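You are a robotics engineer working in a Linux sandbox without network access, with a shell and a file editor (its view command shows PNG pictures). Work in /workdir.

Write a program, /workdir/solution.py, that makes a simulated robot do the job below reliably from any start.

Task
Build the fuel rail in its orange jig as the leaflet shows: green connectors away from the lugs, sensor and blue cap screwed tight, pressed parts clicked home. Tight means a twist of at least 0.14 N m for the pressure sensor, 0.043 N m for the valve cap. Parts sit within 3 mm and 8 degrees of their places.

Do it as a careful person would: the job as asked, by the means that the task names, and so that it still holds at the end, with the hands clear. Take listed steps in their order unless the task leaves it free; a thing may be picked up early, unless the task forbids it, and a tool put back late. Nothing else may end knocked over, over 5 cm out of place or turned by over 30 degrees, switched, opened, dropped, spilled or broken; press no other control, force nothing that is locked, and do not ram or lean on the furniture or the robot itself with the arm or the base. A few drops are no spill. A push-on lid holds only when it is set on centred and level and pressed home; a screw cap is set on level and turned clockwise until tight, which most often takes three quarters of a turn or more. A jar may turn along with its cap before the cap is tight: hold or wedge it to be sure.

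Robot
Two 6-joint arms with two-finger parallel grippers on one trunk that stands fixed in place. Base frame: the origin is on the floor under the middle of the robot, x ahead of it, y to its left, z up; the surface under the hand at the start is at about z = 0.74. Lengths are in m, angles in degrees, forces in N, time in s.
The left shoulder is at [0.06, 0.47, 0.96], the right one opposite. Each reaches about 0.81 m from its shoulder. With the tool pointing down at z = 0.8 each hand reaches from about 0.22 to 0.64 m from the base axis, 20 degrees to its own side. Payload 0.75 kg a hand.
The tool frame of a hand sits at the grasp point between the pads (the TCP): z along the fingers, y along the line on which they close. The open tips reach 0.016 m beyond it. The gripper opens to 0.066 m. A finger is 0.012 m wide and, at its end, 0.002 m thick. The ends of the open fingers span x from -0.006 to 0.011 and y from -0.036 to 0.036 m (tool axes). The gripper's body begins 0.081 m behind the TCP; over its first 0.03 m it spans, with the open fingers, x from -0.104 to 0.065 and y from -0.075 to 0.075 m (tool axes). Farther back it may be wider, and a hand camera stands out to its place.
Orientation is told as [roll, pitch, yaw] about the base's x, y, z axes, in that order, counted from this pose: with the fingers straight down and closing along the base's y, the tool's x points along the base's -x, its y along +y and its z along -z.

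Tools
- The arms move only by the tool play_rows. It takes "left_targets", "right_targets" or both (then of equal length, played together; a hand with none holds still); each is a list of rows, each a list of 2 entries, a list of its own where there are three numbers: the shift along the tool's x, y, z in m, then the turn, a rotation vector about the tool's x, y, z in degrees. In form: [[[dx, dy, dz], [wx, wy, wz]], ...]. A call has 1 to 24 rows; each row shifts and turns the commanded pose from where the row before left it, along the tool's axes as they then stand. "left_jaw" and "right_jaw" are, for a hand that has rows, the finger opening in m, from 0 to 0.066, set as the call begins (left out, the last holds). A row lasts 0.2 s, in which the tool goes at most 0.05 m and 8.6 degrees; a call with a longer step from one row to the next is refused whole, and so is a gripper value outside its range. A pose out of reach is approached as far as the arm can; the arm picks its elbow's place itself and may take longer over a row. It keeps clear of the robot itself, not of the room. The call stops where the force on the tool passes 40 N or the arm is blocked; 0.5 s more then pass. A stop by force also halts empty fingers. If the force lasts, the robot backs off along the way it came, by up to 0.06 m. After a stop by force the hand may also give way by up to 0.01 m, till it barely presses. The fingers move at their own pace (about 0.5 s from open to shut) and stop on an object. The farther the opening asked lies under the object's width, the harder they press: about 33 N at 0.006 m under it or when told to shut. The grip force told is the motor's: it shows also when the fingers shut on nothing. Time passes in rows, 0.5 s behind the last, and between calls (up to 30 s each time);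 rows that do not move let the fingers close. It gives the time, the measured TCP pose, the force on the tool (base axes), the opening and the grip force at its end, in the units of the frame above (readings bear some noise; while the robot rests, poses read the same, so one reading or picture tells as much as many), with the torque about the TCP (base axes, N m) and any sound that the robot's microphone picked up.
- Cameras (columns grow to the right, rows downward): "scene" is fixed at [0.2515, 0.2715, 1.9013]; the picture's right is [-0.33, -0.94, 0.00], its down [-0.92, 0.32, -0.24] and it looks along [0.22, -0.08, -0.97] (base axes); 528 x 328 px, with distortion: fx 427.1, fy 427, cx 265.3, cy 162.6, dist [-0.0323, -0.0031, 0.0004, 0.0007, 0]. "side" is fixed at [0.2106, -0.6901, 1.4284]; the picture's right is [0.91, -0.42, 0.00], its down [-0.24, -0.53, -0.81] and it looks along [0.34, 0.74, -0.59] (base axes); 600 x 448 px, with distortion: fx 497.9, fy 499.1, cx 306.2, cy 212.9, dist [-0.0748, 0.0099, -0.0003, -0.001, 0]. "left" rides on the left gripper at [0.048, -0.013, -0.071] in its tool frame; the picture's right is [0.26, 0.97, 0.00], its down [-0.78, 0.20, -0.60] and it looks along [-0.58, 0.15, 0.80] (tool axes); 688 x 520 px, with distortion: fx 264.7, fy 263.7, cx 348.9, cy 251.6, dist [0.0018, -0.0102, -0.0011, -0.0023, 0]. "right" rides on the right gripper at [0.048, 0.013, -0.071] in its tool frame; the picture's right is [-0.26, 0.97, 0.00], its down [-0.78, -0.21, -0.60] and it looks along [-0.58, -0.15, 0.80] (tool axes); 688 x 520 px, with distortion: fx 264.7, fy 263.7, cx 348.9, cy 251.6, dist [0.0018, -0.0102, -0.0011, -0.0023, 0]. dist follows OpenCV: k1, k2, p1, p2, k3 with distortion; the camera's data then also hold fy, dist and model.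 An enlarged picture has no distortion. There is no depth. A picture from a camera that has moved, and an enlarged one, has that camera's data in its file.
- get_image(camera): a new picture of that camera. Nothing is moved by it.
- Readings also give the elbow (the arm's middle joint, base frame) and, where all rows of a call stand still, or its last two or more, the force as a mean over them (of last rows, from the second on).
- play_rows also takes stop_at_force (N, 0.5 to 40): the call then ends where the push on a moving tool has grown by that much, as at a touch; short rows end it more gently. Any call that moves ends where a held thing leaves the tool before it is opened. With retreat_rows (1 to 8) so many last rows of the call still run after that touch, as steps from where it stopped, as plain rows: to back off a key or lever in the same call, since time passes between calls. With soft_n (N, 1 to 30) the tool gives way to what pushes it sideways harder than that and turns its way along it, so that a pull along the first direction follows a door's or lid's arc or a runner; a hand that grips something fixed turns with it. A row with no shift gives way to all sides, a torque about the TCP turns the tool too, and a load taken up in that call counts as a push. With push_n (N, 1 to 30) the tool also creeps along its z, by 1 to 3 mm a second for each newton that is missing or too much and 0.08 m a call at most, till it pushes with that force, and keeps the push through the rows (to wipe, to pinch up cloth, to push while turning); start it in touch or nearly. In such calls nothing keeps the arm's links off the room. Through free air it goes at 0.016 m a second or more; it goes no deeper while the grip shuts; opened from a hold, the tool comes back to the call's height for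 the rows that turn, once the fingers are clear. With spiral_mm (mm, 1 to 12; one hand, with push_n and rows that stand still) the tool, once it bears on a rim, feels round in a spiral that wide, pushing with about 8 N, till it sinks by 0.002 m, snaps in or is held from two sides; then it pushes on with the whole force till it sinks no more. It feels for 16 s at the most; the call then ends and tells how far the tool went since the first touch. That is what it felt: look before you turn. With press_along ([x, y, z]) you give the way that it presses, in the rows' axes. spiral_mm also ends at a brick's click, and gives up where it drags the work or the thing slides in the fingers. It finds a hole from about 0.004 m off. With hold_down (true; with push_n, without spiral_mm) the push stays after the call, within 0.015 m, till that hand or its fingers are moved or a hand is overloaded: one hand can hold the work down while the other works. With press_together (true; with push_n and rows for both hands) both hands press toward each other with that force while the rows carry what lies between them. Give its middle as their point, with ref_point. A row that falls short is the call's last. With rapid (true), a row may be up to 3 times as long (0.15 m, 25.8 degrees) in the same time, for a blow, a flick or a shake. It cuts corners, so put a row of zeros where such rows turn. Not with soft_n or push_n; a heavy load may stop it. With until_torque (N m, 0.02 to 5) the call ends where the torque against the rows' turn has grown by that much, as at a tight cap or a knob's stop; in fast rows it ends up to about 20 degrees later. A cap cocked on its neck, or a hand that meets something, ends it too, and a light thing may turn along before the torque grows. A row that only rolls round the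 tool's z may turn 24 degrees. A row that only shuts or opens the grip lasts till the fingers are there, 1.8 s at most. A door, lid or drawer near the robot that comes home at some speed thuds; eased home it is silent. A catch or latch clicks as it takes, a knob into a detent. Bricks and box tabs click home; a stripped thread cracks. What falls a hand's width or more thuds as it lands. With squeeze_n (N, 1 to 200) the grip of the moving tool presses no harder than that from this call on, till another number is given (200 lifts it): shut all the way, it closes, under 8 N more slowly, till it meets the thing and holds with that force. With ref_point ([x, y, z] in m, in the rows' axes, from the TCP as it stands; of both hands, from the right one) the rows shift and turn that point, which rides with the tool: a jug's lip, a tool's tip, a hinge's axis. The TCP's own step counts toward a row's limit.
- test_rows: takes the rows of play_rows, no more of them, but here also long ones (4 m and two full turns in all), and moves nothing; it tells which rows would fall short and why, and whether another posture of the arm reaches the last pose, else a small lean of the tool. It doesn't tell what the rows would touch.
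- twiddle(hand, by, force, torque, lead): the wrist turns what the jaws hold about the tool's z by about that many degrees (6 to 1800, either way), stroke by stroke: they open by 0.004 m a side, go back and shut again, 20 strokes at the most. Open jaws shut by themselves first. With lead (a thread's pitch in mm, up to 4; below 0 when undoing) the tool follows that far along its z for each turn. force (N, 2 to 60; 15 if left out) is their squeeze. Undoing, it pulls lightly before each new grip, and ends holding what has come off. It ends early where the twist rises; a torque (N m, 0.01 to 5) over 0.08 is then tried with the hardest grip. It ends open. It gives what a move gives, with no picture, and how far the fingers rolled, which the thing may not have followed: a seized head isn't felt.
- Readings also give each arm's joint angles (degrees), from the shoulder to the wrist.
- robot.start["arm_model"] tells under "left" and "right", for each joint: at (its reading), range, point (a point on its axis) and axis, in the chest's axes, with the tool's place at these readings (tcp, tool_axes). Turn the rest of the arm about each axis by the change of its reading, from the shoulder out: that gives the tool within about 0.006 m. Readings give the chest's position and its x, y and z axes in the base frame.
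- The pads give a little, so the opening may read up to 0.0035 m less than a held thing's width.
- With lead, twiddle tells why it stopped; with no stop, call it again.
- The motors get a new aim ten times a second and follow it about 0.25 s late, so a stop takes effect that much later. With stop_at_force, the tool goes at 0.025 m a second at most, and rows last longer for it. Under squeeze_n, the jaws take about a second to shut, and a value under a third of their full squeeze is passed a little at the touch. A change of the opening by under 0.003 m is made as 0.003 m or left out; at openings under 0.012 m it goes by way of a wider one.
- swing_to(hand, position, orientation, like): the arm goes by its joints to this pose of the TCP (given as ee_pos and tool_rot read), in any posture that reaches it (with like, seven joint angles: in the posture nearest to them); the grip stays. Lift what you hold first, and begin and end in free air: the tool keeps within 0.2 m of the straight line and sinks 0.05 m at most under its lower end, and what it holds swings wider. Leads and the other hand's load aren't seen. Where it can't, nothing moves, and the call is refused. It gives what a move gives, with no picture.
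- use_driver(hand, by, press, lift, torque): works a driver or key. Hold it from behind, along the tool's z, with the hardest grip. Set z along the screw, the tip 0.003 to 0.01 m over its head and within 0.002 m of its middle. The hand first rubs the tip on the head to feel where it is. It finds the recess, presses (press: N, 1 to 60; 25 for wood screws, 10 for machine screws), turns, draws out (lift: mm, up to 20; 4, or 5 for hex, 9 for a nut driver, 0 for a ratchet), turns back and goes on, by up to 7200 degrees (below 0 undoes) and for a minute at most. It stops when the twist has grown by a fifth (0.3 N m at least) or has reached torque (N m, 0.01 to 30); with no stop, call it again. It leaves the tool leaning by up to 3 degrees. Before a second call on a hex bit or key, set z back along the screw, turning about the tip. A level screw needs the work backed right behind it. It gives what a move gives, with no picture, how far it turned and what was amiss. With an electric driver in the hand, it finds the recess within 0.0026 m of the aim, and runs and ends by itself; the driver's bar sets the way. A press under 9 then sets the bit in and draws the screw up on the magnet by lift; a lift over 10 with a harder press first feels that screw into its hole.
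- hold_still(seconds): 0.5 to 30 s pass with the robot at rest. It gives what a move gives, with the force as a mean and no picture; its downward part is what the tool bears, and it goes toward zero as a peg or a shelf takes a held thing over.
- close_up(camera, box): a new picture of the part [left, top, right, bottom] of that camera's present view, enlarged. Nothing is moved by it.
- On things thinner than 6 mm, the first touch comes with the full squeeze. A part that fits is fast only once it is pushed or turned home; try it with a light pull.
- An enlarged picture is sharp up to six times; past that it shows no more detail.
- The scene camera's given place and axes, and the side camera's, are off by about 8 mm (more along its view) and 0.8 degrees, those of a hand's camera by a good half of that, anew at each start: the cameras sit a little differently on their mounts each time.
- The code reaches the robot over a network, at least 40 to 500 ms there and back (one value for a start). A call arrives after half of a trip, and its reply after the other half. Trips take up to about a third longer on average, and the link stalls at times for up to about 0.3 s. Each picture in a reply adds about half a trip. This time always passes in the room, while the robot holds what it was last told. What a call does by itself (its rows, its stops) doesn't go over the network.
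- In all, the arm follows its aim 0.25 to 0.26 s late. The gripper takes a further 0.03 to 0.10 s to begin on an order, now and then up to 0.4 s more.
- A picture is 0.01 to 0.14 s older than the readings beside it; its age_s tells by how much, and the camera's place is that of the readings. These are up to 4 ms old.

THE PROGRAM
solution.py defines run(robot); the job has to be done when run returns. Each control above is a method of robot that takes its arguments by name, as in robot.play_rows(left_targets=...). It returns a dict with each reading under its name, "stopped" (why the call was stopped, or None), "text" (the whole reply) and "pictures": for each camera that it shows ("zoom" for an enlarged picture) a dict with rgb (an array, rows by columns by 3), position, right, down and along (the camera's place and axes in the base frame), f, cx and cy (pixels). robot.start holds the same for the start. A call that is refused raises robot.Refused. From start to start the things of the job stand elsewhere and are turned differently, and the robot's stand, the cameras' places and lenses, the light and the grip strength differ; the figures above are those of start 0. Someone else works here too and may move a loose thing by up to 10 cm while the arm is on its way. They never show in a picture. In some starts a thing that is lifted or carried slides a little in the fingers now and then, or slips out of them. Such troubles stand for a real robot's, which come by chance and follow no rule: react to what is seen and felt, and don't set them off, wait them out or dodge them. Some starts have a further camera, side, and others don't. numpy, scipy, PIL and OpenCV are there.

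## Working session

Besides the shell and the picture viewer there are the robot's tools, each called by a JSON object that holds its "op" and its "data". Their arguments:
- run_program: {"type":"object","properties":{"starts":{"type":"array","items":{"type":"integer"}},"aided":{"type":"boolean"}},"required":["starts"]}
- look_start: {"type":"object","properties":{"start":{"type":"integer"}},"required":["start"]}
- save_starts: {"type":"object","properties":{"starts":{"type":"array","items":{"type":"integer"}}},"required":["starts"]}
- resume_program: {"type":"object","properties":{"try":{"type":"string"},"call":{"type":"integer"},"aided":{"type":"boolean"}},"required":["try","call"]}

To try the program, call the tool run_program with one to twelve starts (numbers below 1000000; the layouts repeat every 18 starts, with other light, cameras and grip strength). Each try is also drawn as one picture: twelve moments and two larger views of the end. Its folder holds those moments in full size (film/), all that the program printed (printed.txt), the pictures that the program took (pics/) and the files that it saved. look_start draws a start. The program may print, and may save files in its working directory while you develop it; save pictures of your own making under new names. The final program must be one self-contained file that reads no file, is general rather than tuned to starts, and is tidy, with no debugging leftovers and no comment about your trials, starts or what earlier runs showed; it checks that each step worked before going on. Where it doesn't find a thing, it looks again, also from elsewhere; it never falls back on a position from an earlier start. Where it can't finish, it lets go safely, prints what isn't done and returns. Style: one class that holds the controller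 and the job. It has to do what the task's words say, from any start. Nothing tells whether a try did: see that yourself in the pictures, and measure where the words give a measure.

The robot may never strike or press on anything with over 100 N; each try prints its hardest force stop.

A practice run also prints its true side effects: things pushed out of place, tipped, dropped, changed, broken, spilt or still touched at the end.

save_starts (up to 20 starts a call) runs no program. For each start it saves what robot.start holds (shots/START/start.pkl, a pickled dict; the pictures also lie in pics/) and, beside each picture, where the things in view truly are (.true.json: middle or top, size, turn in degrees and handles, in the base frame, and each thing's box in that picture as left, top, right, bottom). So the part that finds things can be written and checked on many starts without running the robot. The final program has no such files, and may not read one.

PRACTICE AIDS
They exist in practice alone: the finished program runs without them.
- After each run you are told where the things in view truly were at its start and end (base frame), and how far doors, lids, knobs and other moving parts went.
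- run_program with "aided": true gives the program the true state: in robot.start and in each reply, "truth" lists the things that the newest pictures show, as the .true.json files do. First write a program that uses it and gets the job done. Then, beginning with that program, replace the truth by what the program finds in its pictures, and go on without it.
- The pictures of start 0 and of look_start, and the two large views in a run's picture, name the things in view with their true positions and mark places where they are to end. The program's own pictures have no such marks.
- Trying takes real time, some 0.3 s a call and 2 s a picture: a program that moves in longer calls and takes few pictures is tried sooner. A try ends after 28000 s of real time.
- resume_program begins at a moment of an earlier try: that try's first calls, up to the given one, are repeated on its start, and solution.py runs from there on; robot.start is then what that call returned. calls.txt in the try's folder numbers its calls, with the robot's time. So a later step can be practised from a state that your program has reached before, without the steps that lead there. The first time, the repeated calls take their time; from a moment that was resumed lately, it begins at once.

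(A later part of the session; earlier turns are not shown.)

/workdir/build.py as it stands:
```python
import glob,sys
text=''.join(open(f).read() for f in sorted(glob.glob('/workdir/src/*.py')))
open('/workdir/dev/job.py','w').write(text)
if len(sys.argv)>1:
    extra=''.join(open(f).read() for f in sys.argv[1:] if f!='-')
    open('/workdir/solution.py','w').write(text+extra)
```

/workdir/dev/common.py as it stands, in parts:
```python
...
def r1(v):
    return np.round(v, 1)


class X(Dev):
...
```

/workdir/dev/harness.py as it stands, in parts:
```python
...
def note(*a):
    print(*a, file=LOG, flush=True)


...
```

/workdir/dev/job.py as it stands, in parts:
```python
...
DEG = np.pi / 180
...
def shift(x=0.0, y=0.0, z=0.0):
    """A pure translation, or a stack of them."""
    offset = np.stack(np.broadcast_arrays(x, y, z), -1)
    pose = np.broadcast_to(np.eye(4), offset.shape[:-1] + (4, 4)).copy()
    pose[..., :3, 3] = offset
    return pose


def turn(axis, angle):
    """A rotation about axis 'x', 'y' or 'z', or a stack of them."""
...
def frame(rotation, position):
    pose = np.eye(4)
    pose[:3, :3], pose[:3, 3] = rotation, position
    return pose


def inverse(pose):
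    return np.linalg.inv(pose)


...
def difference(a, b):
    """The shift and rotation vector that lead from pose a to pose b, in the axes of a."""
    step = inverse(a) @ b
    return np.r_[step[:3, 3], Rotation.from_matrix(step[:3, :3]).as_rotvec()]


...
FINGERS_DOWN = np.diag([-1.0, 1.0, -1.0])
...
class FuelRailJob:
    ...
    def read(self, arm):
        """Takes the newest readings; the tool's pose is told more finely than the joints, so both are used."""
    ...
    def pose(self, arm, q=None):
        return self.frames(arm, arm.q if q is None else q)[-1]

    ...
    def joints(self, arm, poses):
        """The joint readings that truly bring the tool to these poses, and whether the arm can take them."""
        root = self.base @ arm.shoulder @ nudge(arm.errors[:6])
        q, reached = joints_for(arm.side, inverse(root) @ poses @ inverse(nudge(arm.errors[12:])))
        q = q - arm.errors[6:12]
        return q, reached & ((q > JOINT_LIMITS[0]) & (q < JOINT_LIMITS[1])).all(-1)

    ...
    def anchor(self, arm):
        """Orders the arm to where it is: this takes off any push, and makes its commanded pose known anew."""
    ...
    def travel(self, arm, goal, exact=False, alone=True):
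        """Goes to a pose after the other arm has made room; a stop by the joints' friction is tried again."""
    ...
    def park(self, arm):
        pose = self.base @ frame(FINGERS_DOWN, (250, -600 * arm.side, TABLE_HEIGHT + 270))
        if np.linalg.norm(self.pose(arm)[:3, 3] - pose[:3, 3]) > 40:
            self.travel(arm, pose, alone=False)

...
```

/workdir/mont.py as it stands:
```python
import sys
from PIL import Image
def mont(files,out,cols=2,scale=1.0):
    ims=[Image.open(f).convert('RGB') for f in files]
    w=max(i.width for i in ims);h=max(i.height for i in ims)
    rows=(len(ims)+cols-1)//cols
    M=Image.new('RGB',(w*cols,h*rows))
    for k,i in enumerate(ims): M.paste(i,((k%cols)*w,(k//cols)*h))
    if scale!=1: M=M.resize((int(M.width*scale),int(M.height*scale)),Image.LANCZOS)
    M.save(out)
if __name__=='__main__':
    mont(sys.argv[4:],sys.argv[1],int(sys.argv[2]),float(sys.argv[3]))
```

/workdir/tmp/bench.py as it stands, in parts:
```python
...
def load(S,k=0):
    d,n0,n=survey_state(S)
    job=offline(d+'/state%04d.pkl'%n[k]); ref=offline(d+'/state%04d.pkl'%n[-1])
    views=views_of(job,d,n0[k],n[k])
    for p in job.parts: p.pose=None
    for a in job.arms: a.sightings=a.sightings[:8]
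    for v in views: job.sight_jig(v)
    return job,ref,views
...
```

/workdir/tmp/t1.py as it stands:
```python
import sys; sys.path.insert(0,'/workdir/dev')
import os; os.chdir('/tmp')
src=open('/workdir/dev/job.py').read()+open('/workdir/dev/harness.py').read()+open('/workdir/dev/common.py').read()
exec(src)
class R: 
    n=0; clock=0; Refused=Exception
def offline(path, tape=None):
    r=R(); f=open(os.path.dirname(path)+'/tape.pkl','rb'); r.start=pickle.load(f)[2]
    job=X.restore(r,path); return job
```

```bash
cd /workdir && python3 - <<'E'
exec(open('/workdir/tmp/t1.py').read())
f=open('/workdir/runs/043_start16/drives.pkl','rb')
job=offline('/workdir/runs/043_start16/state0669.pkl')
while True:
    try: side,w,ok,exact,q0,path,bias,q,n=pickle.load(f)
    except EOFError: break
    if 670<=n<=706:
        arm=job.arms[side>0]
        print(n,arm.name,ok,exact,(path[-1]/DEG).round(1),((q-path[-1])/DEG).round(1),r1(job.pose(arm,path[-1])[:3,3]),r1((job.pose(arm,q)-job.pose(arm,path[-1]))[:3,3]))
print(inverse(job.base))
E
python3 mont.py tmp/m.png 2 1 runs/043_start16/f0692_83.jpg runs/043_start16/f0699_84.jpg; ls runs/043_start16/film | head -30
```

```text
670 right True False [ 54.2  26.  106.  -16.   38.9 -23.3] [ 0.1  0.3 -0.3  0.1  0.  -0. ] [ -70.7 -106.4   68.2] [-1.7  0.3 -0.6]
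673 right True True [ 47.3  37.7  93.9   3.4  47.5 -45.9] [ 0.1 -0.   0.6 -0.1 -0.2  0.2] [-72.2 -90.8  19.6] [ 2.3 -2.2 -2. ]
675 right True False [ 47.3  34.   94.3   3.4  51.2 -45.7] [-0.   0.1  0.1 -0.1 -0.1  0.1] [-70.1 -93.   47.7] [ 0.5  0.2 -1. ]
676 right True False [ 69.9  49.5  65.8   3.3  64.  -19.1] [ 0.2  0.1 -0.1  0.1  0.2 -0. ] [-240.3 -217.7   38. ] [-0.4 -2.3 -0.4]
679 right True True [ 70.2  51.7  65.7   2.5  62.2 -16.6] [-0.  -0.2 -0.2  0.2  0.2 -0.3] [-240.2 -217.7   17.9] [-1.3 -0.1  2.5]
681 right True False [ 70.2  47.6  64.9   2.6  66.7 -16.9] [-0.   0.3 -0.6 -0.1  0.2  0.2] [-241.8 -217.8   60.3] [-1.3  0.9  0. ]
683 right True False [-44.2 -17.1 117.6   2.9  79.2 -46.4] [ 0.2 -0.   0.1  0.  -0.1  0.2] [ 447.4 -201.2  270. ] [-0.9  0.8 -0.3]
684 left True False [ 72.1  51.4  58.   -9.2  83.2 -19.1] [ 0.3 -0.8  1.3 -0.  -0.5  0.5] [-187.  -218.9   68.4] [-1.8 -3.3  1.3]
687 left True True [ 71.8  54.   63.1  -9.2  75.4 -18.3] [ 0.2 -1.2 -1.  -0.   2.1  0.2] [-196.1 -220.7   18.5] [ 3.  -0.5 16. ]
690 left True False [ 72.3  50.7  58.8  -9.1  82.9 -18.3] [ 0.   0.8 -1.7 -0.2  2.2 -0.1] [-187.1 -221.4   71.6] [-0.8  0.3  1.8]
691 left True False [ 72.2  51.1  58.7  -9.   82.7 -18.5] [-0.1  0.3 -1.5 -0.1  2.  -0.1] [-187.5 -220.8   67.7] [-0.4  1.3  4.8]
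694 left True True [ 71.9  53.6  63.9  -9.5  74.5 -18.1] [-0.  -1.2 -1.1 -0.1  2.2 -0.1] [-196.4 -220.4   18.4] [ 2.1  1.6 16.4]
697 left True False [ 72.1  50.1  59.9  -9.5  82.  -18.2] [-0.   0.9 -2.2 -0.   2.5 -0.2] [-189.6 -219.    71. ] [0.3 0.3 2.8]
698 left True False [ 72.3  50.6  59.7  -9.3  81.7 -18.2] [-0.   0.4 -1.5 -0.2  2.1  0.1] [-188.1 -220.9   67.7] [-0.6  0.8  4.4]
701 left True True [ 73.5  52.9  65.6 -10.2  74.  -19.3] [ 0.3 -2.2 -2.5  0.2  4.5  0.2] [-197.4 -233.2   17.9] [ 6.6 -0.7 32.2]
704 left True False [ 74.3  48.8  59.5 -10.1  84.1 -19.4] [ 0.4 -0.7 -3.8 -0.   4.9 -0.6] [-184.9 -235.8   86.9] [ 3.7 -2.  26. ]
705 left True False [ 73.9  49.8  61.5 -10.   81.2 -19.5] [ 0.2 -1.5 -1.9 -0.1  3.9 -0.3] [-188.6 -234.4   67.1] [ 0.6 -1.6 24.2]
[[  -0.03    1.      0.    466.71]
 [  -1.     -0.03   -0.   -159.87]
 [   0.      0.      1.    740.  ]
 [   0.      0.      0.      1.  ]]
00_0s.png
01_46s.png
02_89s.png
03_135s.png
04_220s.png
05_307s.png
06_481s.png
07_672s.png
08_879s.png
09_1030s.png
10_1203s.png
11_1395s.png
```

View /workdir/runs/043_start16/film.png

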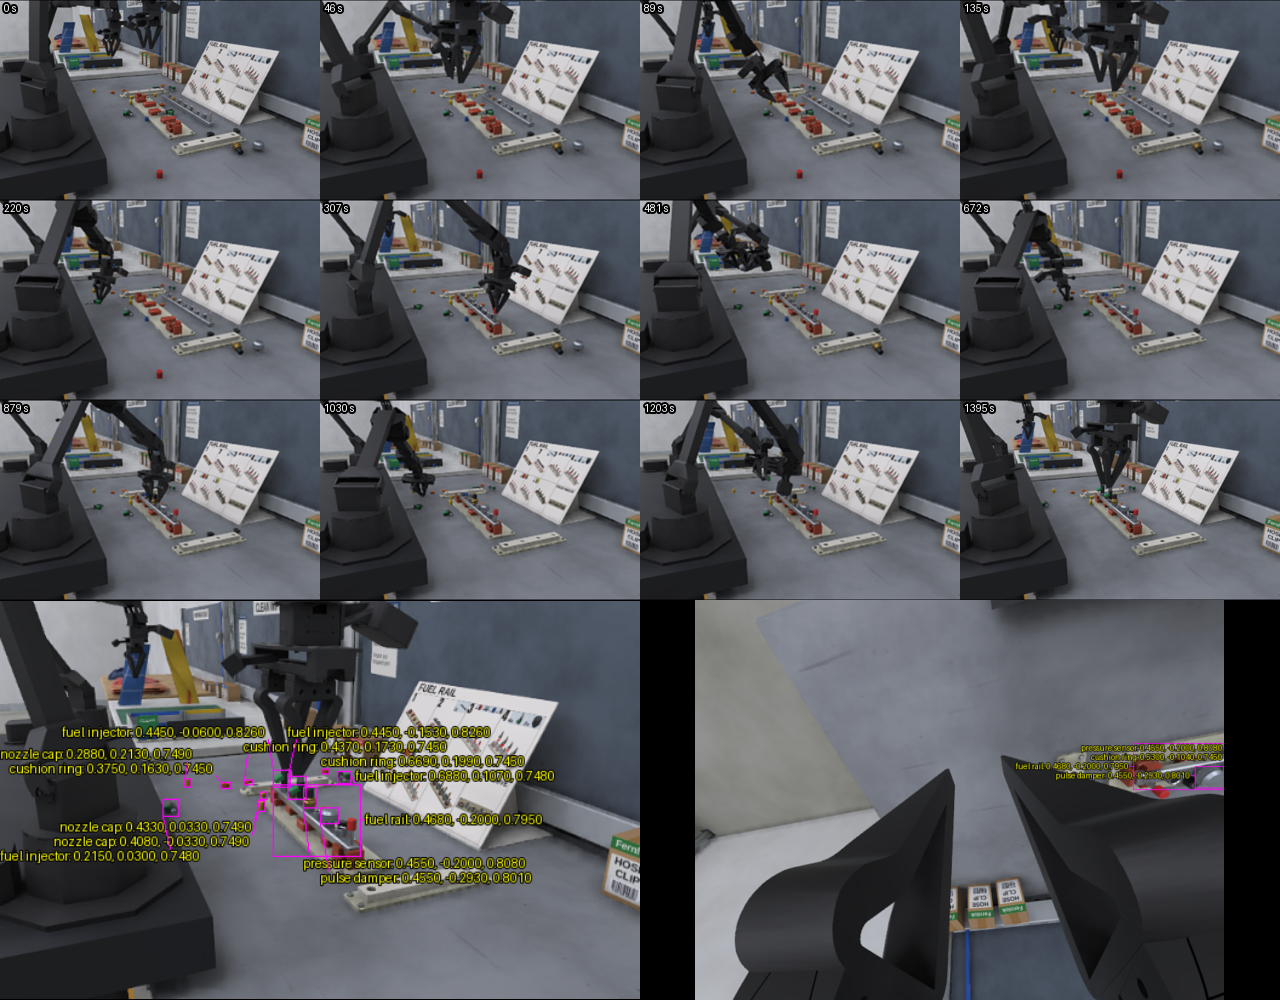

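```bash
cd /workdir && sed -n 200,290p src/c_vision.py; cat > dev/exp41.py <<'E'


def trial(robot):
    job = X(robot)
    for arm in job.arms:
        job.anchor(arm)
    job.park(job.arms[1])
    arm = job.arms[0]
    first = True
    for y in (0, 250):
      for z in (752, 790):
        for yaw, lean in ((0, 0), (-45, 0), (-90, 0), (-135, 0), (180, 0), (45, 0), (90, 0), (0, 20), (0, -20), (-90, 20), (-90, -20)):
            start = job.base @ shift(340, y, 860) @ turn('y', lean * DEG) @ turn('z', yaw * DEG) @ frame(FINGERS_DOWN, 0)
            if not job.joints(arm, start)[1]:
                continue
            if first:
                job.travel(arm, start)
                job.anchor(arm)
            poses = [inverse(job.base) @ shift(z=z - 860) @ shift(x=-7 * k) @ start for k in range(24)]
            steps = [difference(a, b) for a, b in zip([arm.command] + poses, poses)]
            rows = [[(s[:3] / 1000).tolist(), (s[3:] / DEG).tolist()] for s in steps]
            try:
                r = robot.test_rows(left_targets=rows)
                note(y, z, yaw, lean, ' | '.join(l for l in r['text'].split('\n') if not l.startswith(('left_', 'right_', 'chest', 'clock')))[:(900 if first else 330)])
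            except robot.Refused as e:
                note(y, z, yaw, lean, 'refused', e)
            first = False
E
python3 build.py dev/harness.py dev/common.py dev/exp41.py
```

```text
    covered = np.zeros(view.masked.shape, np.uint8)
    for shape, pose in things:
        to_camera = inverse(view.pose) @ pose
        for hull in shape.hulls:
            corners = carried(to_camera, hull)
            if hull[:, 2].max() > lowest and corners[:, 2].min() > 5:
                fill(covered, project(view, corners), 1)
    return covered


def square(size):
    return np.ones((size, size), np.uint8)


def disc(radius):
    return cv2.getStructuringElement(cv2.MORPH_ELLIPSE, (2 * radius + 1,) * 2)


def pixel_sizes(view, pixels):
    """How wide these pixels are where they show the table."""
    sight = carried(inverse(view.pose), on_level(view, pixels, 10.0))
    return np.minimum(sight[..., 2] / view.focal * np.sqrt(unit(sight)[..., 2]), 2.0)


def patches(view, paint, things):
    """Middles and areas of the patches of a paint that known things don't explain; bare metal shows by its edges."""
    known = silhouette(view, things) | silhouette(view, [(FIXTURE, np.eye(4))], 12) | view.masked
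    size = np.median(pixel_sizes(view, np.argwhere(np.ones((9, 9))) * PICTURE / 8))
    if paint == METAL:
        known = cv2.dilate(known, square(9))
        for pixel in trace(view, edges(view, FIXTURE, np.eye(4)), np.eye(4))[0]:
            cv2.circle(known, pixel.round().astype(int), int(6 / size), 1, -1)
        lines, doubled = np.float32((view.distances == 0) & (known == 0)), np.arange(8) * np.pi / 4
        weights = np.float32([np.ones(8), np.cos(doubled), np.sin(doubled)])
        total, cos, sin = [cv2.GaussianBlur(layer, (0, 0), 11 / size) for layer in np.tensordot(weights, lines, 1)]
        rounded = (total - np.hypot(cos, sin)) / size
        peaks = (rounded == cv2.dilate(rounded, square(int(30 / size)))) & (rounded > 0.03)
        return [(at[::-1], 2000 * rounded[tuple(at)]) for at in np.argwhere(peaks)]
    marked = np.uint8((likeness(view.tones, paint, 9 * DEG) > 0.5) & (cv2.dilate(known, square(3)) == 0))
    marked = cv2.morphologyEx(marked, cv2.MORPH_CLOSE, square(3))
    marked = cv2.morphologyEx(marked, cv2.MORPH_OPEN, disc(int(4.5 / size) if paint == BLACK else 1))
    _, _, stats, middles = cv2.connectedComponentsWithStats(marked)
    return list(zip(middles[1:], stats[1:, cv2.CC_STAT_AREA] * pixel_sizes(view, middles[1:]) ** 2))


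def resting_turns(kind):
    """The turns in which a part of this kind may be found."""
    step = min(30.0, 500 / DRAWINGS[kind].radius)
    return [turn('z', yaw * DEG) @ turn('y', tilt * DEG) @ turn('z', spin * DEG) for tilt, spin in MARKS[kind][3]
            for yaw in (np.arange(0, 360, step) if tilt % 180 or kind == 'rail' else [0])]


def slide(view, shape, pose, reach):
    """Shifts a drawing across the picture to where its outline is nearest to edges; gives the misfit too."""
    depth = carried(inverse(view.pose) @ pose, shape.middle)[2]
    rows = edges(view, shape, pose)
    rows = rows[rows[:, 12] != rows[:, 13]]
    rows = rows[::max(1, len(rows) // 100)]
    if len(rows) < 15:
        return 1.0, pose
    pixels, across, _ = trace(view, rows, pose)
    scale, steps = view.focal / depth, np.arange(-reach, reach + 0.1, 1.0)
    offsets = np.stack(np.meshgrid(steps, steps), -1).reshape(-1, 2)
    at = np.clip(pixels + scale * offsets[:, None] + 0.5, 0, np.array(view.masked.shape[::-1]) - 1).astype(int)
    misfit = np.minimum(view.distances[direction_bins(across), at[..., 1], at[..., 0]] / (2.5 * scale), 1).mean(1)
    middle = carried(pose, shape.middle)
    moved = on_level(view, project(view, carried(inverse(view.pose), middle)) + scale * offsets[misfit.argmin()],
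                     middle[2])
    return misfit.min(), shift(*(moved - middle)) @ pose


def agreement(views, shape, pose, blockers):
    """The share of a drawing's outline that the views bear out, and how many whole views of it they amount to."""
    shares, weights = [0.0], [1e-6]
    for view in views:
        rows = edges(view, shape, pose, blockers)
        rows = rows[rows[:, 12] != rows[:, 13]]
        if len(rows) > 10:
            pixels, across, _ = trace(view, rows, pose)
            column, row = pixels.round().astype(int).T
            near = np.clip(2.5 - view.distances[direction_bins(across), row, column], 0, 1)
            shares.append((misses(view, rows, pixels, across, 1.0)[1] * (0.3 + 0.7 * near)).mean())
            weights.append(showing(view, shape, pose))
    return np.average(shares, weights=weights), sum(weights)


def showing(view, shape, pose):
    """How much of a drawing is in a view."""
    return in_sight(view, carried(inverse(view.pose) @ pose, shape.corners))[1].mean()
```

{"op": "run_program", "data": {"starts": [16]}}

```text
start 16: the program ran to its end; ended at 10 s after 49 calls; force stops 0; side effects: none; picture: runs/044_start16/film.png
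truly, at the start (base frame, m): fuel rail middle [0.608, -0.188, 0.769], turned -88.0 degrees; cushion ring middle [0.669, 0.199, 0.745], turned -151.0 degrees; nozzle cap middle [0.551, 0.028, 0.749], turned -4.0 degrees; cushion ring middle [0.375, 0.163, 0.745], turned 105.0 degrees; nozzle cap middle [0.288, 0.213, 0.749], turned 156.0 degrees; cushion ring middle [0.53, -0.104, 0.745], turned 89.0 degrees; nozzle cap middle [0.433, 0.033, 0.749], turned 139.0 degrees; cushion ring middle [0.437, 0.173, 0.745], turned -125.0 degrees; nozzle cap middle [0.408, -0.033, 0.749], turned 18.0 degrees; fuel injector middle [0.688, 0.107, 0.748], turned -15.0 degrees; fuel injector middle [0.613, 0.154, 0.748], turned 103.0 degrees; fuel injector middle [0.496, -0.23, 0.756], turned -80.0 degrees; fuel injector middle [0.356, -0.143, 0.748], turned -178.0 degrees; pressure sensor middle [0.572, -0.556, 0.752], turned -16.0 degrees; pulse damper middle [0.631, -0.576, 0.756], turned 58.0 degrees; mounting bush middle [0.554, -0.443, 0.749], turned -11.0 degrees
truly, at the end (base frame, m): fuel rail middle [0.608, -0.188, 0.769], turned -88.0 degrees; cushion ring middle [0.669, 0.199, 0.745], turned -151.0 degrees; nozzle cap middle [0.551, 0.028, 0.749], turned -4.0 degrees; cushion ring middle [0.375, 0.163, 0.745], turned 105.0 degrees; nozzle cap middle [0.288, 0.213, 0.749], turned 156.0 degrees; cushion ring middle [0.53, -0.104, 0.745], turned 89.0 degrees; nozzle cap middle [0.433, 0.033, 0.749], turned 139.0 degrees; cushion ring middle [0.437, 0.173, 0.745], turned -125.0 degrees; nozzle cap middle [0.408, -0.033, 0.749], turned 18.0 degrees; fuel injector middle [0.688, 0.107, 0.748], turned -15.0 degrees; fuel injector middle [0.613, 0.154, 0.748], turned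 103.0 degrees; fuel injector middle [0.496, -0.23, 0.756], turned -80.0 degrees; fuel injector middle [0.356, -0.143, 0.748], turned -178.0 degrees; pressure sensor middle [0.572, -0.556, 0.752], turned -16.0 degrees; pulse damper middle [0.631, -0.576, 0.756], turned 58.0 degrees; mounting bush middle [0.554, -0.443, 0.749], turned -11.0 degrees
```

```bash
cd /workdir && cat runs/044*/log.txt | cut -c1-900
```

```text
0 752 0 0 left hand would fall short: row 16, 17, 18, 19, 20, 21, 22, 23, 24 (row 16: the arm would meet the robot's body; short by 0.008 m and 0.0 degrees; no clear posture reaches the last pose from here)
0 752 -45 0 left hand would fall short: row 16, 17, 18, 19, 20, 21, 22, 23, 24 (row 16: the arm would meet the robot's body; short by 0.006 m and 0.0 degrees; no clear posture reaches the last pose from here)
0 752 -90 0 left hand would fall short: row 14, 15, 16, 17, 18, 19, 20, 21, 22, 23, 24 (row 14: the arm would meet the robot's body; short by 0.005 m and 0.0 degrees; no clear posture reaches the last pose from here)
0 752 -135 0 left hand would fall short: row 16, 17, 18, 19, 20, 21, 22, 23, 24 (row 16: the arm would meet the robot's body; short by 0.008 m and 0.0 degrees; no clear posture reaches the last pose from here)
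0 752 180 0 left hand would fall short: row 1, 2, 3, 4, 5, 6, 7, 8, 9, 10, 11, 12, 13, 14, 15, 16, 17, 18, 19, 20, 21, 22, 23, 24 (row 1: joint 6 at its end (1 is at the shoulder); short by 0.045 m and 64.0 degrees; no clear posture reaches the last pose from here)
0 752 45 0 left hand would fall short: row 16, 17, 18, 19, 20, 21, 22, 23, 24 (row 16: the arm would meet the robot's body; short by 0.005 m and 0.0 degrees; no clear posture reaches the last pose from here)
0 752 90 0 left hand would fall short: row 14, 15, 16, 17, 18, 19, 20, 21, 22, 23, 24 (row 14: the arm would meet the robot's body; short by 0.005 m and 0.0 degrees; no clear posture reaches the last pose from here)
0 752 0 20 left hand would fall short: row 24 (row 24: the arm would meet the robot's body; short by 0.009 m and 0.0 degrees; no clear posture reaches the last pose from here; it does with the tool turned by [0.0, 30.0, 0.0] degrees about the base axes)
0 752 0 -20 left hand would fall short: row 12, 13, 14, 15, 16, 17, 18, 19, 20, 21, 22, 23, 24 (row 12: the arm would meet the robot's body; short by 0.004 m and 0.0 degrees; no clear posture reaches the last pose from here)
0 752 -90 20 left hand would fall short: row 19, 20, 21, 22, 23, 24 (row 19: the arm would meet the robot's body; short by 0.007 m and 0.0 degrees; no clear posture reaches the last pose from here)
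0 752 -90 -20 left hand would fall short: row 10, 11, 12, 13, 14, 15, 16, 17, 18, 19, 20, 21, 22, 23, 24 (row 10: the arm would meet the robot's body; short by 0.006 m and 0.0 degrees; no clear posture reaches the last pose from here)
0 790 0 0 left hand would fall short: row 21, 22, 23, 24 (row 21: the arm would meet the robot's body; short by 0.004 m and 0.0 degrees; no clear posture reaches the last pose from here)
0 790 -45 0 left hand would fall short: row 17, 18, 19, 20, 21, 22, 23, 24 (row 17: the arm would meet the robot's body; short by 0.008 m and 0.0 degrees; no clear posture reaches the last pose from here)
0 790 -90 0 left hand would fall short: row 17, 18, 19, 20, 21, 22, 23, 24 (row 17: the arm would meet the robot's body; short by 0.009 m and 0.0 degrees; no clear posture reaches the last pose from here)
0 790 -135 0 left hand would fall short: row 17, 18, 19, 20, 21, 22, 23, 24 (row 17: the arm would meet the robot's body; short by 0.008 m and 0.0 degrees; no clear posture reaches the last pose from here)
0 790 180 0 left hand would fall short: row 1, 2, 3, 4, 5, 6, 7, 8, 9, 10, 11, 12, 13, 14, 15, 16, 17, 18, 19, 20, 21, 22, 23, 24 (row 1: joint 6 at its end (1 is at the shoulder); short by 0.031 m and 64.0 degrees; no clear posture reaches the last pose from here)
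0 790 45 0 left hand would fall short: row 17, 18, 19, 20, 21, 22, 23, 24 (row 17: the arm would meet the robot's body; short by 0.008 m and 0.0 degrees; no clear posture reaches the last pose from here)
0 790 90 0 left hand would fall short: row 17, 18, 19, 20, 21, 22, 23, 24 (row 17: the arm would meet the robot's body; short by 0.009 m and 0.0 degrees; no clear posture reaches the last pose from here)
0 790 0 20 left hand would fall short: row 23, 24 (row 23: the arm would meet the robot's body; short by 0.008 m and 0.0 degrees; no clear posture reaches the last pose from here)
0 790 0 -20 left hand would fall short: row 19, 20, 21, 22, 23, 24 (row 19: the arm would meet the robot's body; short by 0.007 m and 0.0 degrees; no clear posture reaches the last pose from here)
0 790 -90 20 left hand would fall short: row 19, 20, 21, 22, 23, 24 (row 19: the arm would meet the robot's body; short by 0.006 m and 0.0 degrees; no clear posture reaches the last pose from here)
0 790 -90 -20 left hand would fall short: row 11, 12, 13, 14, 15, 16, 17, 18, 19, 20, 21, 22, 23, 24 (row 11: the arm would meet the robot's body; short by 0.003 m and 0.0 degrees; no clear posture reaches the last pose from here)
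250 752 0 0 left hand would fall short: row 16, 17, 18, 19, 20, 21, 22, 23, 24 (row 16: the arm would meet the robot's body; short by 0.007 m and 0.0 degrees; no clear posture reaches the last pose from here)
250 752 -45 0 left hand would fall short: row 16, 17, 18, 19, 20, 21, 22, 23, 24 (row 16: the arm would meet the robot's body; short by 0.005 m and 0.0 degrees; no clear posture reaches the last pose from here)
250 752 -90 0 left hand would fall short: row 14, 15, 16, 17, 18, 19, 20, 21, 22, 23, 24 (row 14: the arm would meet the robot's body; short by 0.004 m and 0.0 degrees; no clear posture reaches the last pose from here)
250 752 -135 0 left hand would fall short: row 16, 17, 18, 19, 20, 21, 22, 23, 24 (row 16: the arm would meet the robot's body; short by 0.008 m and 0.0 degrees; no clear posture reaches the last pose from here)
250 752 180 0 left hand would fall short: row 1, 2, 3, 4, 5, 6, 7, 8, 9, 10, 11, 12, 13, 14, 15, 16, 17, 18, 19, 20, 21, 22, 23, 24 (row 1: joint 6 at its end (1 is at the shoulder); short by 0.077 m and 51.0 degrees; no clear posture reaches the last pose from here)
250 752 45 0 left hand would fall short: row 16, 17, 18, 19, 20, 21, 22, 23, 24 (row 16: the arm would meet the robot's body; short by 0.005 m and 0.0 degrees; no clear posture reaches the last pose from here)
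250 752 90 0 left hand would fall short: row 14, 15, 16, 17, 18, 19, 20, 21, 22, 23, 24 (row 14: the arm would meet the robot's body; short by 0.004 m and 0.0 degrees; no clear posture reaches the last pose from here)
250 752 0 20 left hand would fall short: row 24 (row 24: the arm would meet the robot's body; short by 0.01 m and 0.0 degrees; no clear posture reaches the last pose from here; it does with the tool turned by [0.0, 30.0, 0.0] degrees about the base axes)
250 752 0 -20 left hand would fall short: row 12, 13, 14, 15, 16, 17, 18, 19, 20, 21, 22, 23, 24 (row 12: the arm would meet the robot's body; short by 0.006 m and 0.0 degrees; no clear posture reaches the last pose from here)
250 752 -90 20 left hand would fall short: row 19, 20, 21, 22, 23, 24 (row 19: the arm would meet the robot's body; short by 0.007 m and 0.0 degrees; no clear posture reaches the last pose from here)
250 752 -90 -20 left hand would fall short: row 10, 11, 12, 13, 14, 15, 16, 17, 18, 19, 20, 21, 22, 23, 24 (row 10: the arm would meet the robot's body; short by 0.006 m and 0.0 degrees; no clear posture reaches the last pose from here)
250 790 0 0 left hand would fall short: row 21, 22, 23, 24 (row 21: the arm would meet the robot's body; short by 0.003 m and 0.0 degrees; no clear posture reaches the last pose from here)
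250 790 -45 0 left hand would fall short: row 17, 18, 19, 20, 21, 22, 23, 24 (row 17: the arm would meet the robot's body; short by 0.008 m and 0.0 degrees; no clear posture reaches the last pose from here)
250 790 -90 0 left hand would fall short: row 17, 18, 19, 20, 21, 22, 23, 24 (row 17: the arm would meet the robot's body; short by 0.009 m and 0.0 degrees; no clear posture reaches the last pose from here)
250 790 -135 0 left hand would fall short: row 17, 18, 19, 20, 21, 22, 23, 24 (row 17: the arm would meet the robot's body; short by 0.008 m and 0.0 degrees; no clear posture reaches the last pose from here)
250 790 180 0 left hand would fall short: row 1, 2, 3, 4, 5, 6, 7, 8, 9, 10, 11, 12, 13, 14, 15, 16, 17, 18, 19, 20, 21, 22, 23, 24 (row 1: joint 6 at its end (1 is at the shoulder); short by 0.073 m and 51.0 degrees; no clear posture reaches the last pose from here)
250 790 45 0 left hand would fall short: row 17, 18, 19, 20, 21, 22, 23, 24 (row 17: the arm would meet the robot's body; short by 0.008 m and 0.0 degrees; no clear posture reaches the last pose from here)
250 790 90 0 left hand would fall short: row 17, 18, 19, 20, 21, 22, 23, 24 (row 17: the arm would meet the robot's body; short by 0.009 m and 0.0 degrees; no clear posture reaches the last pose from here)
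250 790 0 20 left hand would fall short: row 23, 24 (row 23: the arm would meet the robot's body; short by 0.008 m and 0.0 degrees; no clear posture reaches the last pose from here)
250 790 0 -20 left hand would fall short: row 19, 20, 21, 22, 23, 24 (row 19: the arm would meet the robot's body; short by 0.009 m and 0.0 degrees; no clear posture reaches the last pose from here)
250 790 -90 20 left hand would fall short: row 19, 20, 21, 22, 23, 24 (row 19: the arm would meet the robot's body; short by 0.006 m and 0.0 degrees; no clear posture reaches the last pose from here)
250 790 -90 -20 left hand would fall short: row 11, 12, 13, 14, 15, 16, 17, 18, 19, 20, 21, 22, 23, 24 (row 11: the arm would meet the robot's body; short by 0.003 m and 0.0 degrees; no clear posture reaches the last pose from here)
```

```bash
cd /workdir && sed -n '/#195 t=391.*checkpoint/,/#505 t=1012.*checkpoint/p' runs/043_start2/log.txt | cut -c1-230 | sed 's/ cpu=[0-9]*//'
```

```text
#195 t=391 checkpoint inlet cap DONE
#195 t=391 STEP damper [93.  0.]
#195 t=391 take damper [335.2 264.5   4.2] tilt 52
#197 t=399   follow damper f0197_14.jpg merit 0.41 [1.  1.7 0.6] [ 0.8 -1.8 -1.8]
#197 t=399 LOST damper
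#197 t=399 survey [332.27 252.28   0.  ] 80.0
#203 t=405 views 4
#203 t=405 surveyed; missing [] rss 477 142
#203 t=405 take damper [318.  252.2   1. ] tilt 45
#206 t=416   follow damper f0206_15.jpg merit 0.30 [ 0.1 -0.1 -1.3] [12.9 -7.3 -6.3]
#206 t=416 LOST damper
#206 t=416 survey [329.21 250.28   0.  ] 80.0
#212 t=422 views 4
#212 t=422 surveyed; missing [] rss 477 131
#212 t=422 take damper [331.1 262.4   5.2] tilt 47
#214 t=429   follow damper f0214_16.jpg merit 0.67 [-1.1 -1.1 -1.1] [ 6.2 -1.3  6.8]
#217 t=435   close_on right w 32.0 end 0 lean -30 open 32.4 [1.4 1.5] q [ 7. 57. 55.  4. 43. -4.]
#220 t=445   follow damper f0220_17.jpg merit 0.70 [-0.8  0.9 -2. ] [ 0.6 -1.8 -1.1]
#224 t=452 put down True [575.9  32.7   0.3]
#224 t=452 take damper [575.9  32.7   0.3] tilt 0
#226 t=455   follow damper f0226_18.jpg merit 0.48 [-1.1 -3.7 -0.1] [ 0.1  0.  -0. ]
#229 t=460   close_on right w 32.0 end 0 lean 0 open 30.4 [0.1 0.4] q [-22.  36.  95.   5.  48. -24.]
#232 t=467   follow damper f0232_19.jpg merit 0.65 [-0.5  2.  -5. ] [ 2.6  0.6 -0.1]
#232 t=467   follow rail f0232_20.jpg merit 0.82 [ 0.4 -0.3  0.2] [ 0.1  0.  -0.1]
#234 t=469   follow damper f0234_21.jpg merit 0.67 [-0.1  0.2 -0.4] [0.8 0.1 0.1]
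#234 t=469   follow rail f0234_22.jpg merit 0.80 [ 0.4 -0.2  0.3] [ 0.1 -0.  -0.1]
#255 t=497   push right at [ 0.3 -0.8 12.4] 3:9.5 3:6.0 3:5.8 5:3.8 5:3.7 7:3.6 9:3.1 12:3.1 15:2.8 18:2.6 21:2.4 24:1.8 27:1.1 30:0.0 30:-0.7 no click [-0.5  0.4  0. ] open 30.1 q [38. 42. 72.  6. 67. 24.]
#258 t=500   follow rail f0258_23.jpg merit 0.83 [0.4 0.1 0.2] [ 0.1 -0.  -0.1]
#258 t=500   follow damper f0258_24.jpg merit 0.16 [-6.9  5.5  7.9] [-4.2 -4.8 10.8]
#258 t=500   inspect None
#258 t=500 LOST damper
#258 t=500 survey [93.  0.  0.] 80.0
#264 t=505 views 4
#264 t=505 surveyed; missing [] rss 477 130
#264 t=505 take damper [-10.4 155.4   6.8] tilt 47
#266 t=514   follow damper f0266_25.jpg merit 0.49 [-3.   1.8 -3.7] [13.3  0.7 -2.8]
#269 t=520   close_on right w 32.0 end 0 lean -30 open 30.3 [ 1.1 -0.1] q [38. 59. 57.  1. 25. 55.]
#272 t=531   follow damper f0272_26.jpg merit 0.46 [ 1.2  2.7 -3.1] [22.9 -6.1 -1.3]
#272 t=531   follow damper f0272_27.jpg merit 0.55 [-0.2  0.8 -1.3] [ 8.5 -0.4  0.1]
#272 t=531   follow damper f0272_28.jpg merit 0.61 [ 0.1  1.  -0.7] [3.8 0.6 0.8]
#274 t=539   follow damper f0274_29.jpg merit 0.71 [-0.5  0.3 -1.8] [ 0.   0.2 -0.2]
#278 t=546 put down True [-209.2 -149.4   16.3]
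#278 t=546 take damper [-209.2 -149.4   16.3] tilt 90
#282 t=558   follow damper f0282_30.jpg merit 0.28 [-1.8  2.1  0. ] [ 3.2  4.9 -0.4]
#282 t=558 LOST damper
#282 t=558 survey [-195.84 -158.18    0.  ] 80.0
#288 t=564 views 4
#288 t=564 surveyed; missing [] rss 477 142
#288 t=564 take damper [-191.  -144.8    6.3] tilt 53
#290 t=569   follow damper f0290_31.jpg merit 0.39 [-0.1 -0.   0.3] [-0.3 -0.2 -0.7]
#290 t=569 LOST damper
#290 t=569 survey [-189.56 -157.46    0.  ] 80.0
#296 t=575 views 4
#296 t=575 surveyed; missing [] rss 477 131
#296 t=575 take damper [-182.8 -153.5   10.4] tilt 48
#298 t=582   follow damper f0298_32.jpg merit 0.27 [ 5.   4.  -0.2] [1.6 5.2 5.2]
#298 t=582 LOST damper
#298 t=582 survey [-191.9  -161.16    0.  ] 80.0
#304 t=588 views 4
#304 t=588 surveyed; missing [] rss 477 142
#304 t=588 take damper [-434.8  324.2   28.3] tilt 126
#307 t=601   follow damper f0307_33.jpg merit 0.32 [ 3.3  0.7 -0.4] [-0.4  0.2  0.8]
#307 t=601 LOST damper
#307 t=601 survey [-441.7   335.15    0.  ] 80.0
#313 t=607 views 4
#313 t=607 surveyed; missing ['damper'] rss 477 131
#313 t=607 survey [-441.7   335.15    0.  ] 180.0
#319 t=616 views 4
#319 t=616 surveyed; missing ['damper'] rss 477 131
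#319 t=616 survey None 2000.0
#368 t=683 views 32
#368 t=683 surveyed; missing [] rss 502 139
#368 t=683 take damper [-196.8 -168.9    2.5] tilt 49
#372 t=716   follow damper f0372_34.jpg merit 0.26 [-0.4 -3.7 -0.5] [ 6.9 -3.7  3.1]
#372 t=716 LOST damper
#372 t=716 survey [-194.77 -157.08    0.  ] 80.0
#378 t=721 views 4
#378 t=721 surveyed; missing [] rss 502 142
#378 t=721 take damper [-175.4 -170.6   15.4] tilt 90
#380 t=729   follow damper f0380_35.jpg merit 0.56 [ 0.1 -0.   0.2] [ 0.1  0.3 -0.5]
#383 t=734   close_on left w 11.0 end 1 lean -90 open 9.9 [-0.1 -0.4] q [ 58.  32. 104.  -3.  45. -63.]
#384 t=736 meeting cost 2.2 fitting 0.7
#389 t=751   follow damper f0389_36.jpg merit 0.73 [ 0.  -1.1  1.3] [ 1.5 -0.5 -0.5]
#392 t=756   close_on right w 32.0 end 0 lean 0 open 30.3 [0.3 0.1] q [ 77.  48.  55. -37.  68.  72.]
#394 t=760 handed [False, True] [19.9, 30.3]
#397 t=768   follow damper f0397_37.jpg merit 0.75 [0.  0.1 0.9] [-0.9 -0.2 -0. ]
#397 t=768   follow rail f0397_38.jpg merit 0.81 [0.1 0.1 0.2] [ 0.1 -0.  -0.1]
   #414 play_rows: heard: snap
#415 t=792   push right at [-0.3 -0.3 12.9] 3:10.2 3:7.1 3:4.6 3:2.1 3:1.2 5:1.1 7:0.9 9:0.9 12:0.1 CLICK [ 0.2 -0.3  0.4] open 30.1 q [38. 40. 77.  4. 61. 40.]
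#418 t=796   follow rail f0418_39.jpg merit 0.84 [ 0.1 -0.1  0.2] [ 0.1 -0.  -0. ]
#418 t=796   follow damper f0418_40.jpg merit 0.81 [0.  0.1 0.4] [-0.  -0.  -2.2]
#418 t=796   inspect (array([0. , 0.1, 0.4]), array([ 0., -0.]))
#418 t=796 checkpoint damper DONE
#418 t=796 STEP valve cap [-93.   0.]
#418 t=796 take valve cap [147.1 -50.7  -0. ] tilt 0
#420 t=801   follow valve cap f0420_41.jpg merit 0.84 [-0.2  0.4  0. ] [0. 0. 0.]
#423 t=806   close_on right w 14.3 end 0 lean 10 open 13.0 [-1.5 -0.5] q [ 40.  32. 107.  -7.  32.  50.]
#426 t=822   follow valve cap f0426_42.jpg merit 0.81 [ 0.1 -0.   0.3] [ 0.2  0.2 -0.1]
#430 t=829 put down True [   5.3 -123.3   -0.1]
#430 t=829 take valve cap [   5.3 -123.3   -0.1] tilt 0
#435 t=844   follow valve cap f0435_43.jpg merit 0.84 [ 1.  -0.2 -0. ] [-0. -0. -0.]
#438 t=849   close_on left w 14.3 end 0 lean 10 open 13.0 [1.4 1.5] q [63. 57. 55. -1. 58. -1.]
#441 t=855   follow valve cap f0441_44.jpg merit 0.77 [-0.  -0.4 -0.2] [-0.2 -0.4 -0. ]
#441 t=855   follow rail f0441_45.jpg merit 0.75 [ 0.3 -0.   0.3] [ 0.1 -0.  -0.1]
#450 t=867   push left at [ 0.5  0.1 11.5] 3:9.0 3:6.6 3:3.3 3:3.2 5:2.9 7:3.0 no click [-0.7  0.3  3.1] open 13.0 q [ 50.  52.  53. -10.  69.  56.]
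#450 t=867   range [  15. -120.]
   #491 play_rows: stopped in row 13 (left hand): the held thing left the tool; the commanded pose is now the measured one
#501 t=1008   screw True 0.03 -0.01 0.03 0.02 0.03 0.02 0.02 0.02 0.08 0.11 -0.02 0.18 0.20 [ 0.4 -1.6  1.4]
#505 t=1012   follow rail f0505_46.jpg merit 0.80 [0.2 0.2 0.3] [ 0.  -0.1 -0.1]
#505 t=1012   follow valve cap f0505_47.jpg merit 0.84 [-0.   0.  -0.2] [-0.1 -0.2 -0.1]
#505 t=1012   inspect (array([ 0. , -0. , -0.2]), array([0.2, 0. ]))
#505 t=1012 checkpoint valve cap DONE
```

```bash
cd /workdir && sed -n '/#275 t=562.*checkpoint/,/#455 t=926.*checkpoint/p' runs/043_start12/log.txt | cut -c1-330 | sed 's/ cpu=[0-9]*//'; echo; sed -n '/#178 t=317.*checkpoint/,/#297 t=506.*checkpoint/p' runs/043_start16/log.txt | cut -c1-230 | sed 's/ cpu=[0-9]*//'
```

```text
#275 t=562 checkpoint valve cap DONE
#275 t=562 STEP sensor [0. 0.]
#275 t=562 take sensor [13.6 33.2 23.6] tilt 99
#277 t=567   follow sensor f0277_26.jpg merit 0.58 [ 0.3  0.7 -0.1] [ 0.6 -0.7 -0.1]
#280 t=572   close_on right w 16.6 end 0 lean 90 open 15.5 [-0.3 -1.5] q [36. 52. 64.  2. 61. 95.]
#283 t=583   follow sensor f0283_27.jpg merit 0.57 [-0.1 -0.2  0.1] [ 0.6 -0.1 -0.7]
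#287 t=590 put down True [ -78.  -158.4   14.2]
#287 t=590 take sensor [ -78.  -158.4   14.2] tilt 90
#292 t=603   follow sensor f0292_28.jpg merit 0.64 [ 0.3  0.9 -1.5] [-8.2  3.2 -0.7]
#295 t=609   close_on left w 27.7 end 1 lean 100 open 26.5 [ 1.  -0.1] q [62. 56. 56.  1. 70. 40.]
#296 t=611 meeting cost 2.4 fitting 0.5
#300 t=620   follow sensor f0300_29.jpg merit 0.47 [ 3.5  1.9 -5. ] [ 0.2  0.2 -0.3]
#300 t=620   follow sensor f0300_30.jpg merit 0.25 [0.7 1.2 1.1] [  8.3 -13.    3.5]
#300 t=620   follow sensor f0300_31.jpg merit 0.14 [ 4.   2.9 -8.8] [ -3.   25.2 -13.8]
#300 t=620   follow sensor f0300_32.jpg merit 0.10 [-1.8  1.2  3.2] [ 3.4 -5.3  1.7]
#300 t=620   follow sensor f0300_33.jpg merit 0.07 [ 0.2 -0.  -0. ] [-0.8 -0.8  0.3]
#303 t=626   close_on right w 16.6 end 0 lean 0 open 15.5 [ 0.1 -0.2] q [ 35.  49.  73.  60.  77. -21.]
#305 t=631 handed [False, True] [37.0, 15.5]
#308 t=640   follow sensor f0308_34.jpg merit 0.37 [-0.2  0.1 -0.3] [0.8 0.9 0.4]
#308 t=640   follow sensor f0308_35.jpg merit 0.23 [-3.7  0.1 -2.3] [-0.1 18.7  1.1]
#308 t=640   follow sensor f0308_36.jpg merit 0.12 [ 0.9 -0.  -1.3] [ 0.6 -0.5 -0.7]
#308 t=640   follow sensor f0308_37.jpg merit 0.12 [-1.3 -0.9  0.2] [-0.9  0.2 -2.5]
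#308 t=640   follow sensor f0308_38.jpg merit 0.11 [0.  0.  0.3] [ 0.  -6.3 -0.5]
#310 t=654   follow sensor f0310_39.jpg merit 0.38 [-0.3  0.  -0.3] [ 0.3  1.2 -0.2]
#310 t=654   follow sensor f0310_40.jpg merit 0.18 [-3.2 -1.6 -2.2] [-7.9 16.   0.3]
#310 t=654   follow sensor f0310_41.jpg merit 0.13 [ 1.1  0.4 -1.5] [ 0.8 -1.  -0.9]
#310 t=654   follow sensor f0310_42.jpg merit 0.17 [-1.5 -1.5 -2.8] [-5.5 10.6 -1.8]
#310 t=654   follow sensor f0310_43.jpg merit 0.13 [ 1.7  0.6 -0.8] [  5.5 -12.1  -0.5]
#314 t=662 LOST sensor
#314 t=662 survey [ -69.36 -122.12    0.  ] 83.65459786172659
#323 t=681 views 4
#323 t=681 surveyed; missing [] rss 480 149
#323 t=681 put down True [ -68.8 -120.4   -0.1]
#323 t=681 take sensor [ -68.8 -120.4   -0.1] tilt 0
#325 t=687   follow sensor f0325_44.jpg merit 0.52 [-0.7  0.   0.6] [ 0.4  0.1 18.9]
#328 t=693   close_on right w 16.6 end 0 lean 0 open 15.5 [0.3 0.1] q [61. 46. 71. -7. 60. 22.]
#331 t=698   follow sensor f0331_45.jpg merit 0.68 [-0.   0.1  0.5] [ 0.2 -0.3  0.5]
#331 t=698   follow rail f0331_46.jpg merit 0.76 [-0.6  0.1  0.2] [ 0.   0.  -0.1]
#347 t=720   push right at [-0.5  0.2 10.1] 3:6.1 3:6.0 5:6.1 7:6.1 no click [-0.3  0.5  6.1] open 15.5 q [46. 46. 60. -7. 71.  1.]
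#347 t=720   range [ 90. -90.]
#406 t=835   screw False 0.03 0.00 0.09 0.11 0.07 0.11 0.12 0.10 -0.01 0.08 0.01 0.00 -0.04 0.11 -0.01 -0.02 0.01 -0.01 0.08 0.05 -0.02 0.03 -0.02 0.02 -0.00 0.04 0.04 0.05 0.02 [0.1 0.6 1. ]
#410 t=839   follow rail f0410_47.jpg merit 0.81 [-0.4  0.9  0.1] [ 0.  -0.1  0.1]
#410 t=839   follow sensor f0410_48.jpg merit 0.68 [-0.6 -0.3 -3.2] [  0.4  -0.3 -14.7]
#410 t=839   inspect (array([-0.4, -0.2,  2.9]), array([0.5, 0. ]))
#410 t=839 take sensor [-0.4 -0.2 48.5] tilt 1
#412 t=843   follow sensor f0412_49.jpg merit 0.67 [ 0.   0.1 -0.1] [ 0.1  0.2 -0.2]
#415 t=848   close_on right w 16.6 end 0 lean 0 open 15.5 [1.9 1.2] q [46. 46. 61. -8. 70. 31.]
#419 t=853   push right at [0.  0.  2.7] 3:2.6 5:2.5 7:2.3 no click [ 0.  -0.5  2.5] open 15.5 q [46. 47. 60. -7. 71. 30.]
#419 t=853   range [120. -60.]
#451 t=922   screw True 0.02 0.04 0.09 0.26 0.27 -0.08 0.08 0.26 0.29 0.57 [-0.8  0.8  1.8]
#455 t=926   follow rail f0455_50.jpg merit 0.80 [-0.5  0.1  0.5] [ 0.1 -0.  -0.1]
#455 t=926   follow sensor f0455_51.jpg merit 0.65 [-0.  -0.4  0.8] [ 0.4  0.  14.2]
#455 t=926   inspect (array([-0. , -0.2,  0.8]), array([0.4, 0. ]))
#455 t=926 checkpoint sensor DONE

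#178 t=317 checkpoint inlet cap DONE
#178 t=317 STEP damper [93.  0.]
#178 t=317 take damper [374.2 191.1   4.1] tilt 44
#181 t=326   follow damper f0181_15.jpg merit 0.49 [ 0.7 -0.2 -0.4] [-1.4 -1.8 -0.4]
#184 t=331   close_on right w 32.0 end 0 lean 10 open 30.6 [0.7 1.1] q [-15.  43.  91.  37.  17. 142.]
#188 t=339   follow damper f0188_16.jpg merit 0.71 [ 0.3 -0.2  1.8] [-1.2  0.2  0.2]
#188 t=339   follow rail f0188_17.jpg merit 0.80 [0.1 0.5 0.4] [0.1 0.  0. ]
#204 t=358   push right at [ 0.6 -0.9 12.8] 3:10.3 3:7.9 3:7.1 5:7.1 7:7.0 9:6.7 12:6.4 15:5.7 18:5.6 21:5.5 24:5.4 27:5.4 30:5.1 no click [-1.3 -0.1  5.5] open 30.4 q [ 28.  25. 104. -10.  47.  81.]
#207 t=361   follow rail f0207_18.jpg merit 0.82 [0.1 0.7 0.3] [0.1 0.1 0.1]
#207 t=361   follow damper f0207_19.jpg merit 0.61 [ 0.6 -0.2 -2.2] [  0.    0.1 -58.5]
#207 t=361   inspect (array([ 0.6, -0.2,  2.9]), array([0.1, 0. ]))
#224 t=382   push right at [ 0.5  1.3 10.6] 3:10.5 5:10.5 7:10.4 9:10.3 12:10.2 15:10.2 18:10.1 21:10.0 24:9.9 27:9.8 30:9.7 33:9.8 no click [-0.8  2.4 10.5] open 65.9 q [ 21.  20. 108.   4.  51.  74.]
#226 t=384   follow rail f0226_20.jpg merit 0.80 [0.2 0.8 0.2] [ 0.1 -0.1 -0. ]
#226 t=384   follow damper f0226_21.jpg merit 0.17 [ 0.2 -0.3  0. ] [ 0.   0.  -6.1]
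#226 t=384   inspect None
#226 t=384 LOST damper
#226 t=384 survey [93.63 -0.19  0.  ] 80.0
#232 t=388 views 4
#232 t=388 surveyed; missing [] rss 475 138
#232 t=388 take damper [155.7 218.1  29. ] tilt 131
#234 t=394   follow damper f0234_22.jpg merit 0.42 [ 6.6 -3.5  2.9] [12.1  1.4 -2.7]
#234 t=394 LOST damper
#234 t=394 survey [149.98 228.68   0.  ] 80.0
#240 t=398 views 4
#240 t=398 surveyed; missing [] rss 475 130
#240 t=398 take damper [139.2 235.3   2.2] tilt 49
#242 t=406   follow damper f0242_23.jpg merit 0.32 [-3.6  0.2  0.1] [0.2 7.4 2. ]
#242 t=406 LOST damper
#242 t=406 survey [151.01 232.75   0.  ] 80.0
#248 t=410 views 4
#248 t=410 surveyed; missing [] rss 475 141
#248 t=410 take damper [170.4 236.2   5.9] tilt 56
#251 t=419   follow damper f0251_24.jpg merit 0.55 [-1.9  0.7 -0.4] [  4.3 -17.1  -2.1]
#254 t=426   follow damper f0254_25.jpg merit 0.48 [-0.1 -0.3  0.1] [-1.8  2.8 -3.1]
#257 t=430   close_on right w 11.0 end 1 lean -90 open 9.9 [0.5 1. ] q [ 0. 56. 64. 42. 39. 56.]
#260 t=441   follow damper f0260_26.jpg merit 0.46 [ 0.4 -0.9 -2. ] [ 1.4 -0.3  0.5]
#260 t=441   follow damper f0260_27.jpg merit 0.25 [ 0.3 -0.2 -4.2] [14.2 -0.1  0.7]
#260 t=441   follow damper f0260_28.jpg merit 0.56 [ 0.4 -4.2  6. ] [-6.1 -0.5  0.9]
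#260 t=441   follow damper f0260_29.jpg merit 0.13 [-0.2  0.2  0.1] [-0.4 -0.2 -0.4]
#260 t=441   follow damper f0260_30.jpg merit 0.31 [-1.4 -5.7 -2.3] [-14.1   1.8   1.7]
#264 t=447 put down True [-241.7 -160.6   16.3]
#264 t=447 take damper [-241.7 -160.6   16.3] tilt 90
#268 t=460   follow damper f0268_31.jpg merit 0.61 [ 2.3  6.1 -0.4] [ 0.2 -0.9 -4.1]
#271 t=464   close_on left w 11.0 end 1 lean -90 open 9.9 [ 0.3 -0.5] q [61. 44. 80. -5. 58. 56.]
#272 t=466 meeting cost 2.4 fitting 0.7
#277 t=477   follow damper f0277_32.jpg merit 0.75 [1.4 0.3 1.5] [-1.1  1.   1. ]
#280 t=482   close_on right w 32.0 end 0 lean 0 open 30.2 [-0.1 -0.5] q [ 72.  28.  85. -31.  47.  49.]
#282 t=486 handed [False, True] [19.8, 30.2]
#285 t=493   follow damper f0285_33.jpg merit 0.62 [-0.1  0.4  0.6] [-0.9  0.1 -0. ]
#285 t=493   follow rail f0285_34.jpg merit 0.78 [0.1 0.4 0.5] [0.1 0.1 0.1]
   #293 play_rows: heard: snap
#294 t=503   push right at [-0.   0.8 11.1] 3:7.3 3:3.7 3:1.1 3:0.9 5:0.7 7:-0.0 CLICK [0.1 0.1 0.2] open 30.2 q [ 23.  28. 100.   3.  52.   8.]
#297 t=506   follow rail f0297_35.jpg merit 0.74 [0.  0.5 0.4] [0.1 0.  0. ]
#297 t=506   follow damper f0297_36.jpg merit 0.80 [-0.   0.2  0.3] [-0.1  0.   1.6]
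#297 t=506   inspect (array([-0. ,  0.1,  0.3]), array([ 0.1, -0. ]))
#297 t=506 checkpoint damper DONE
```

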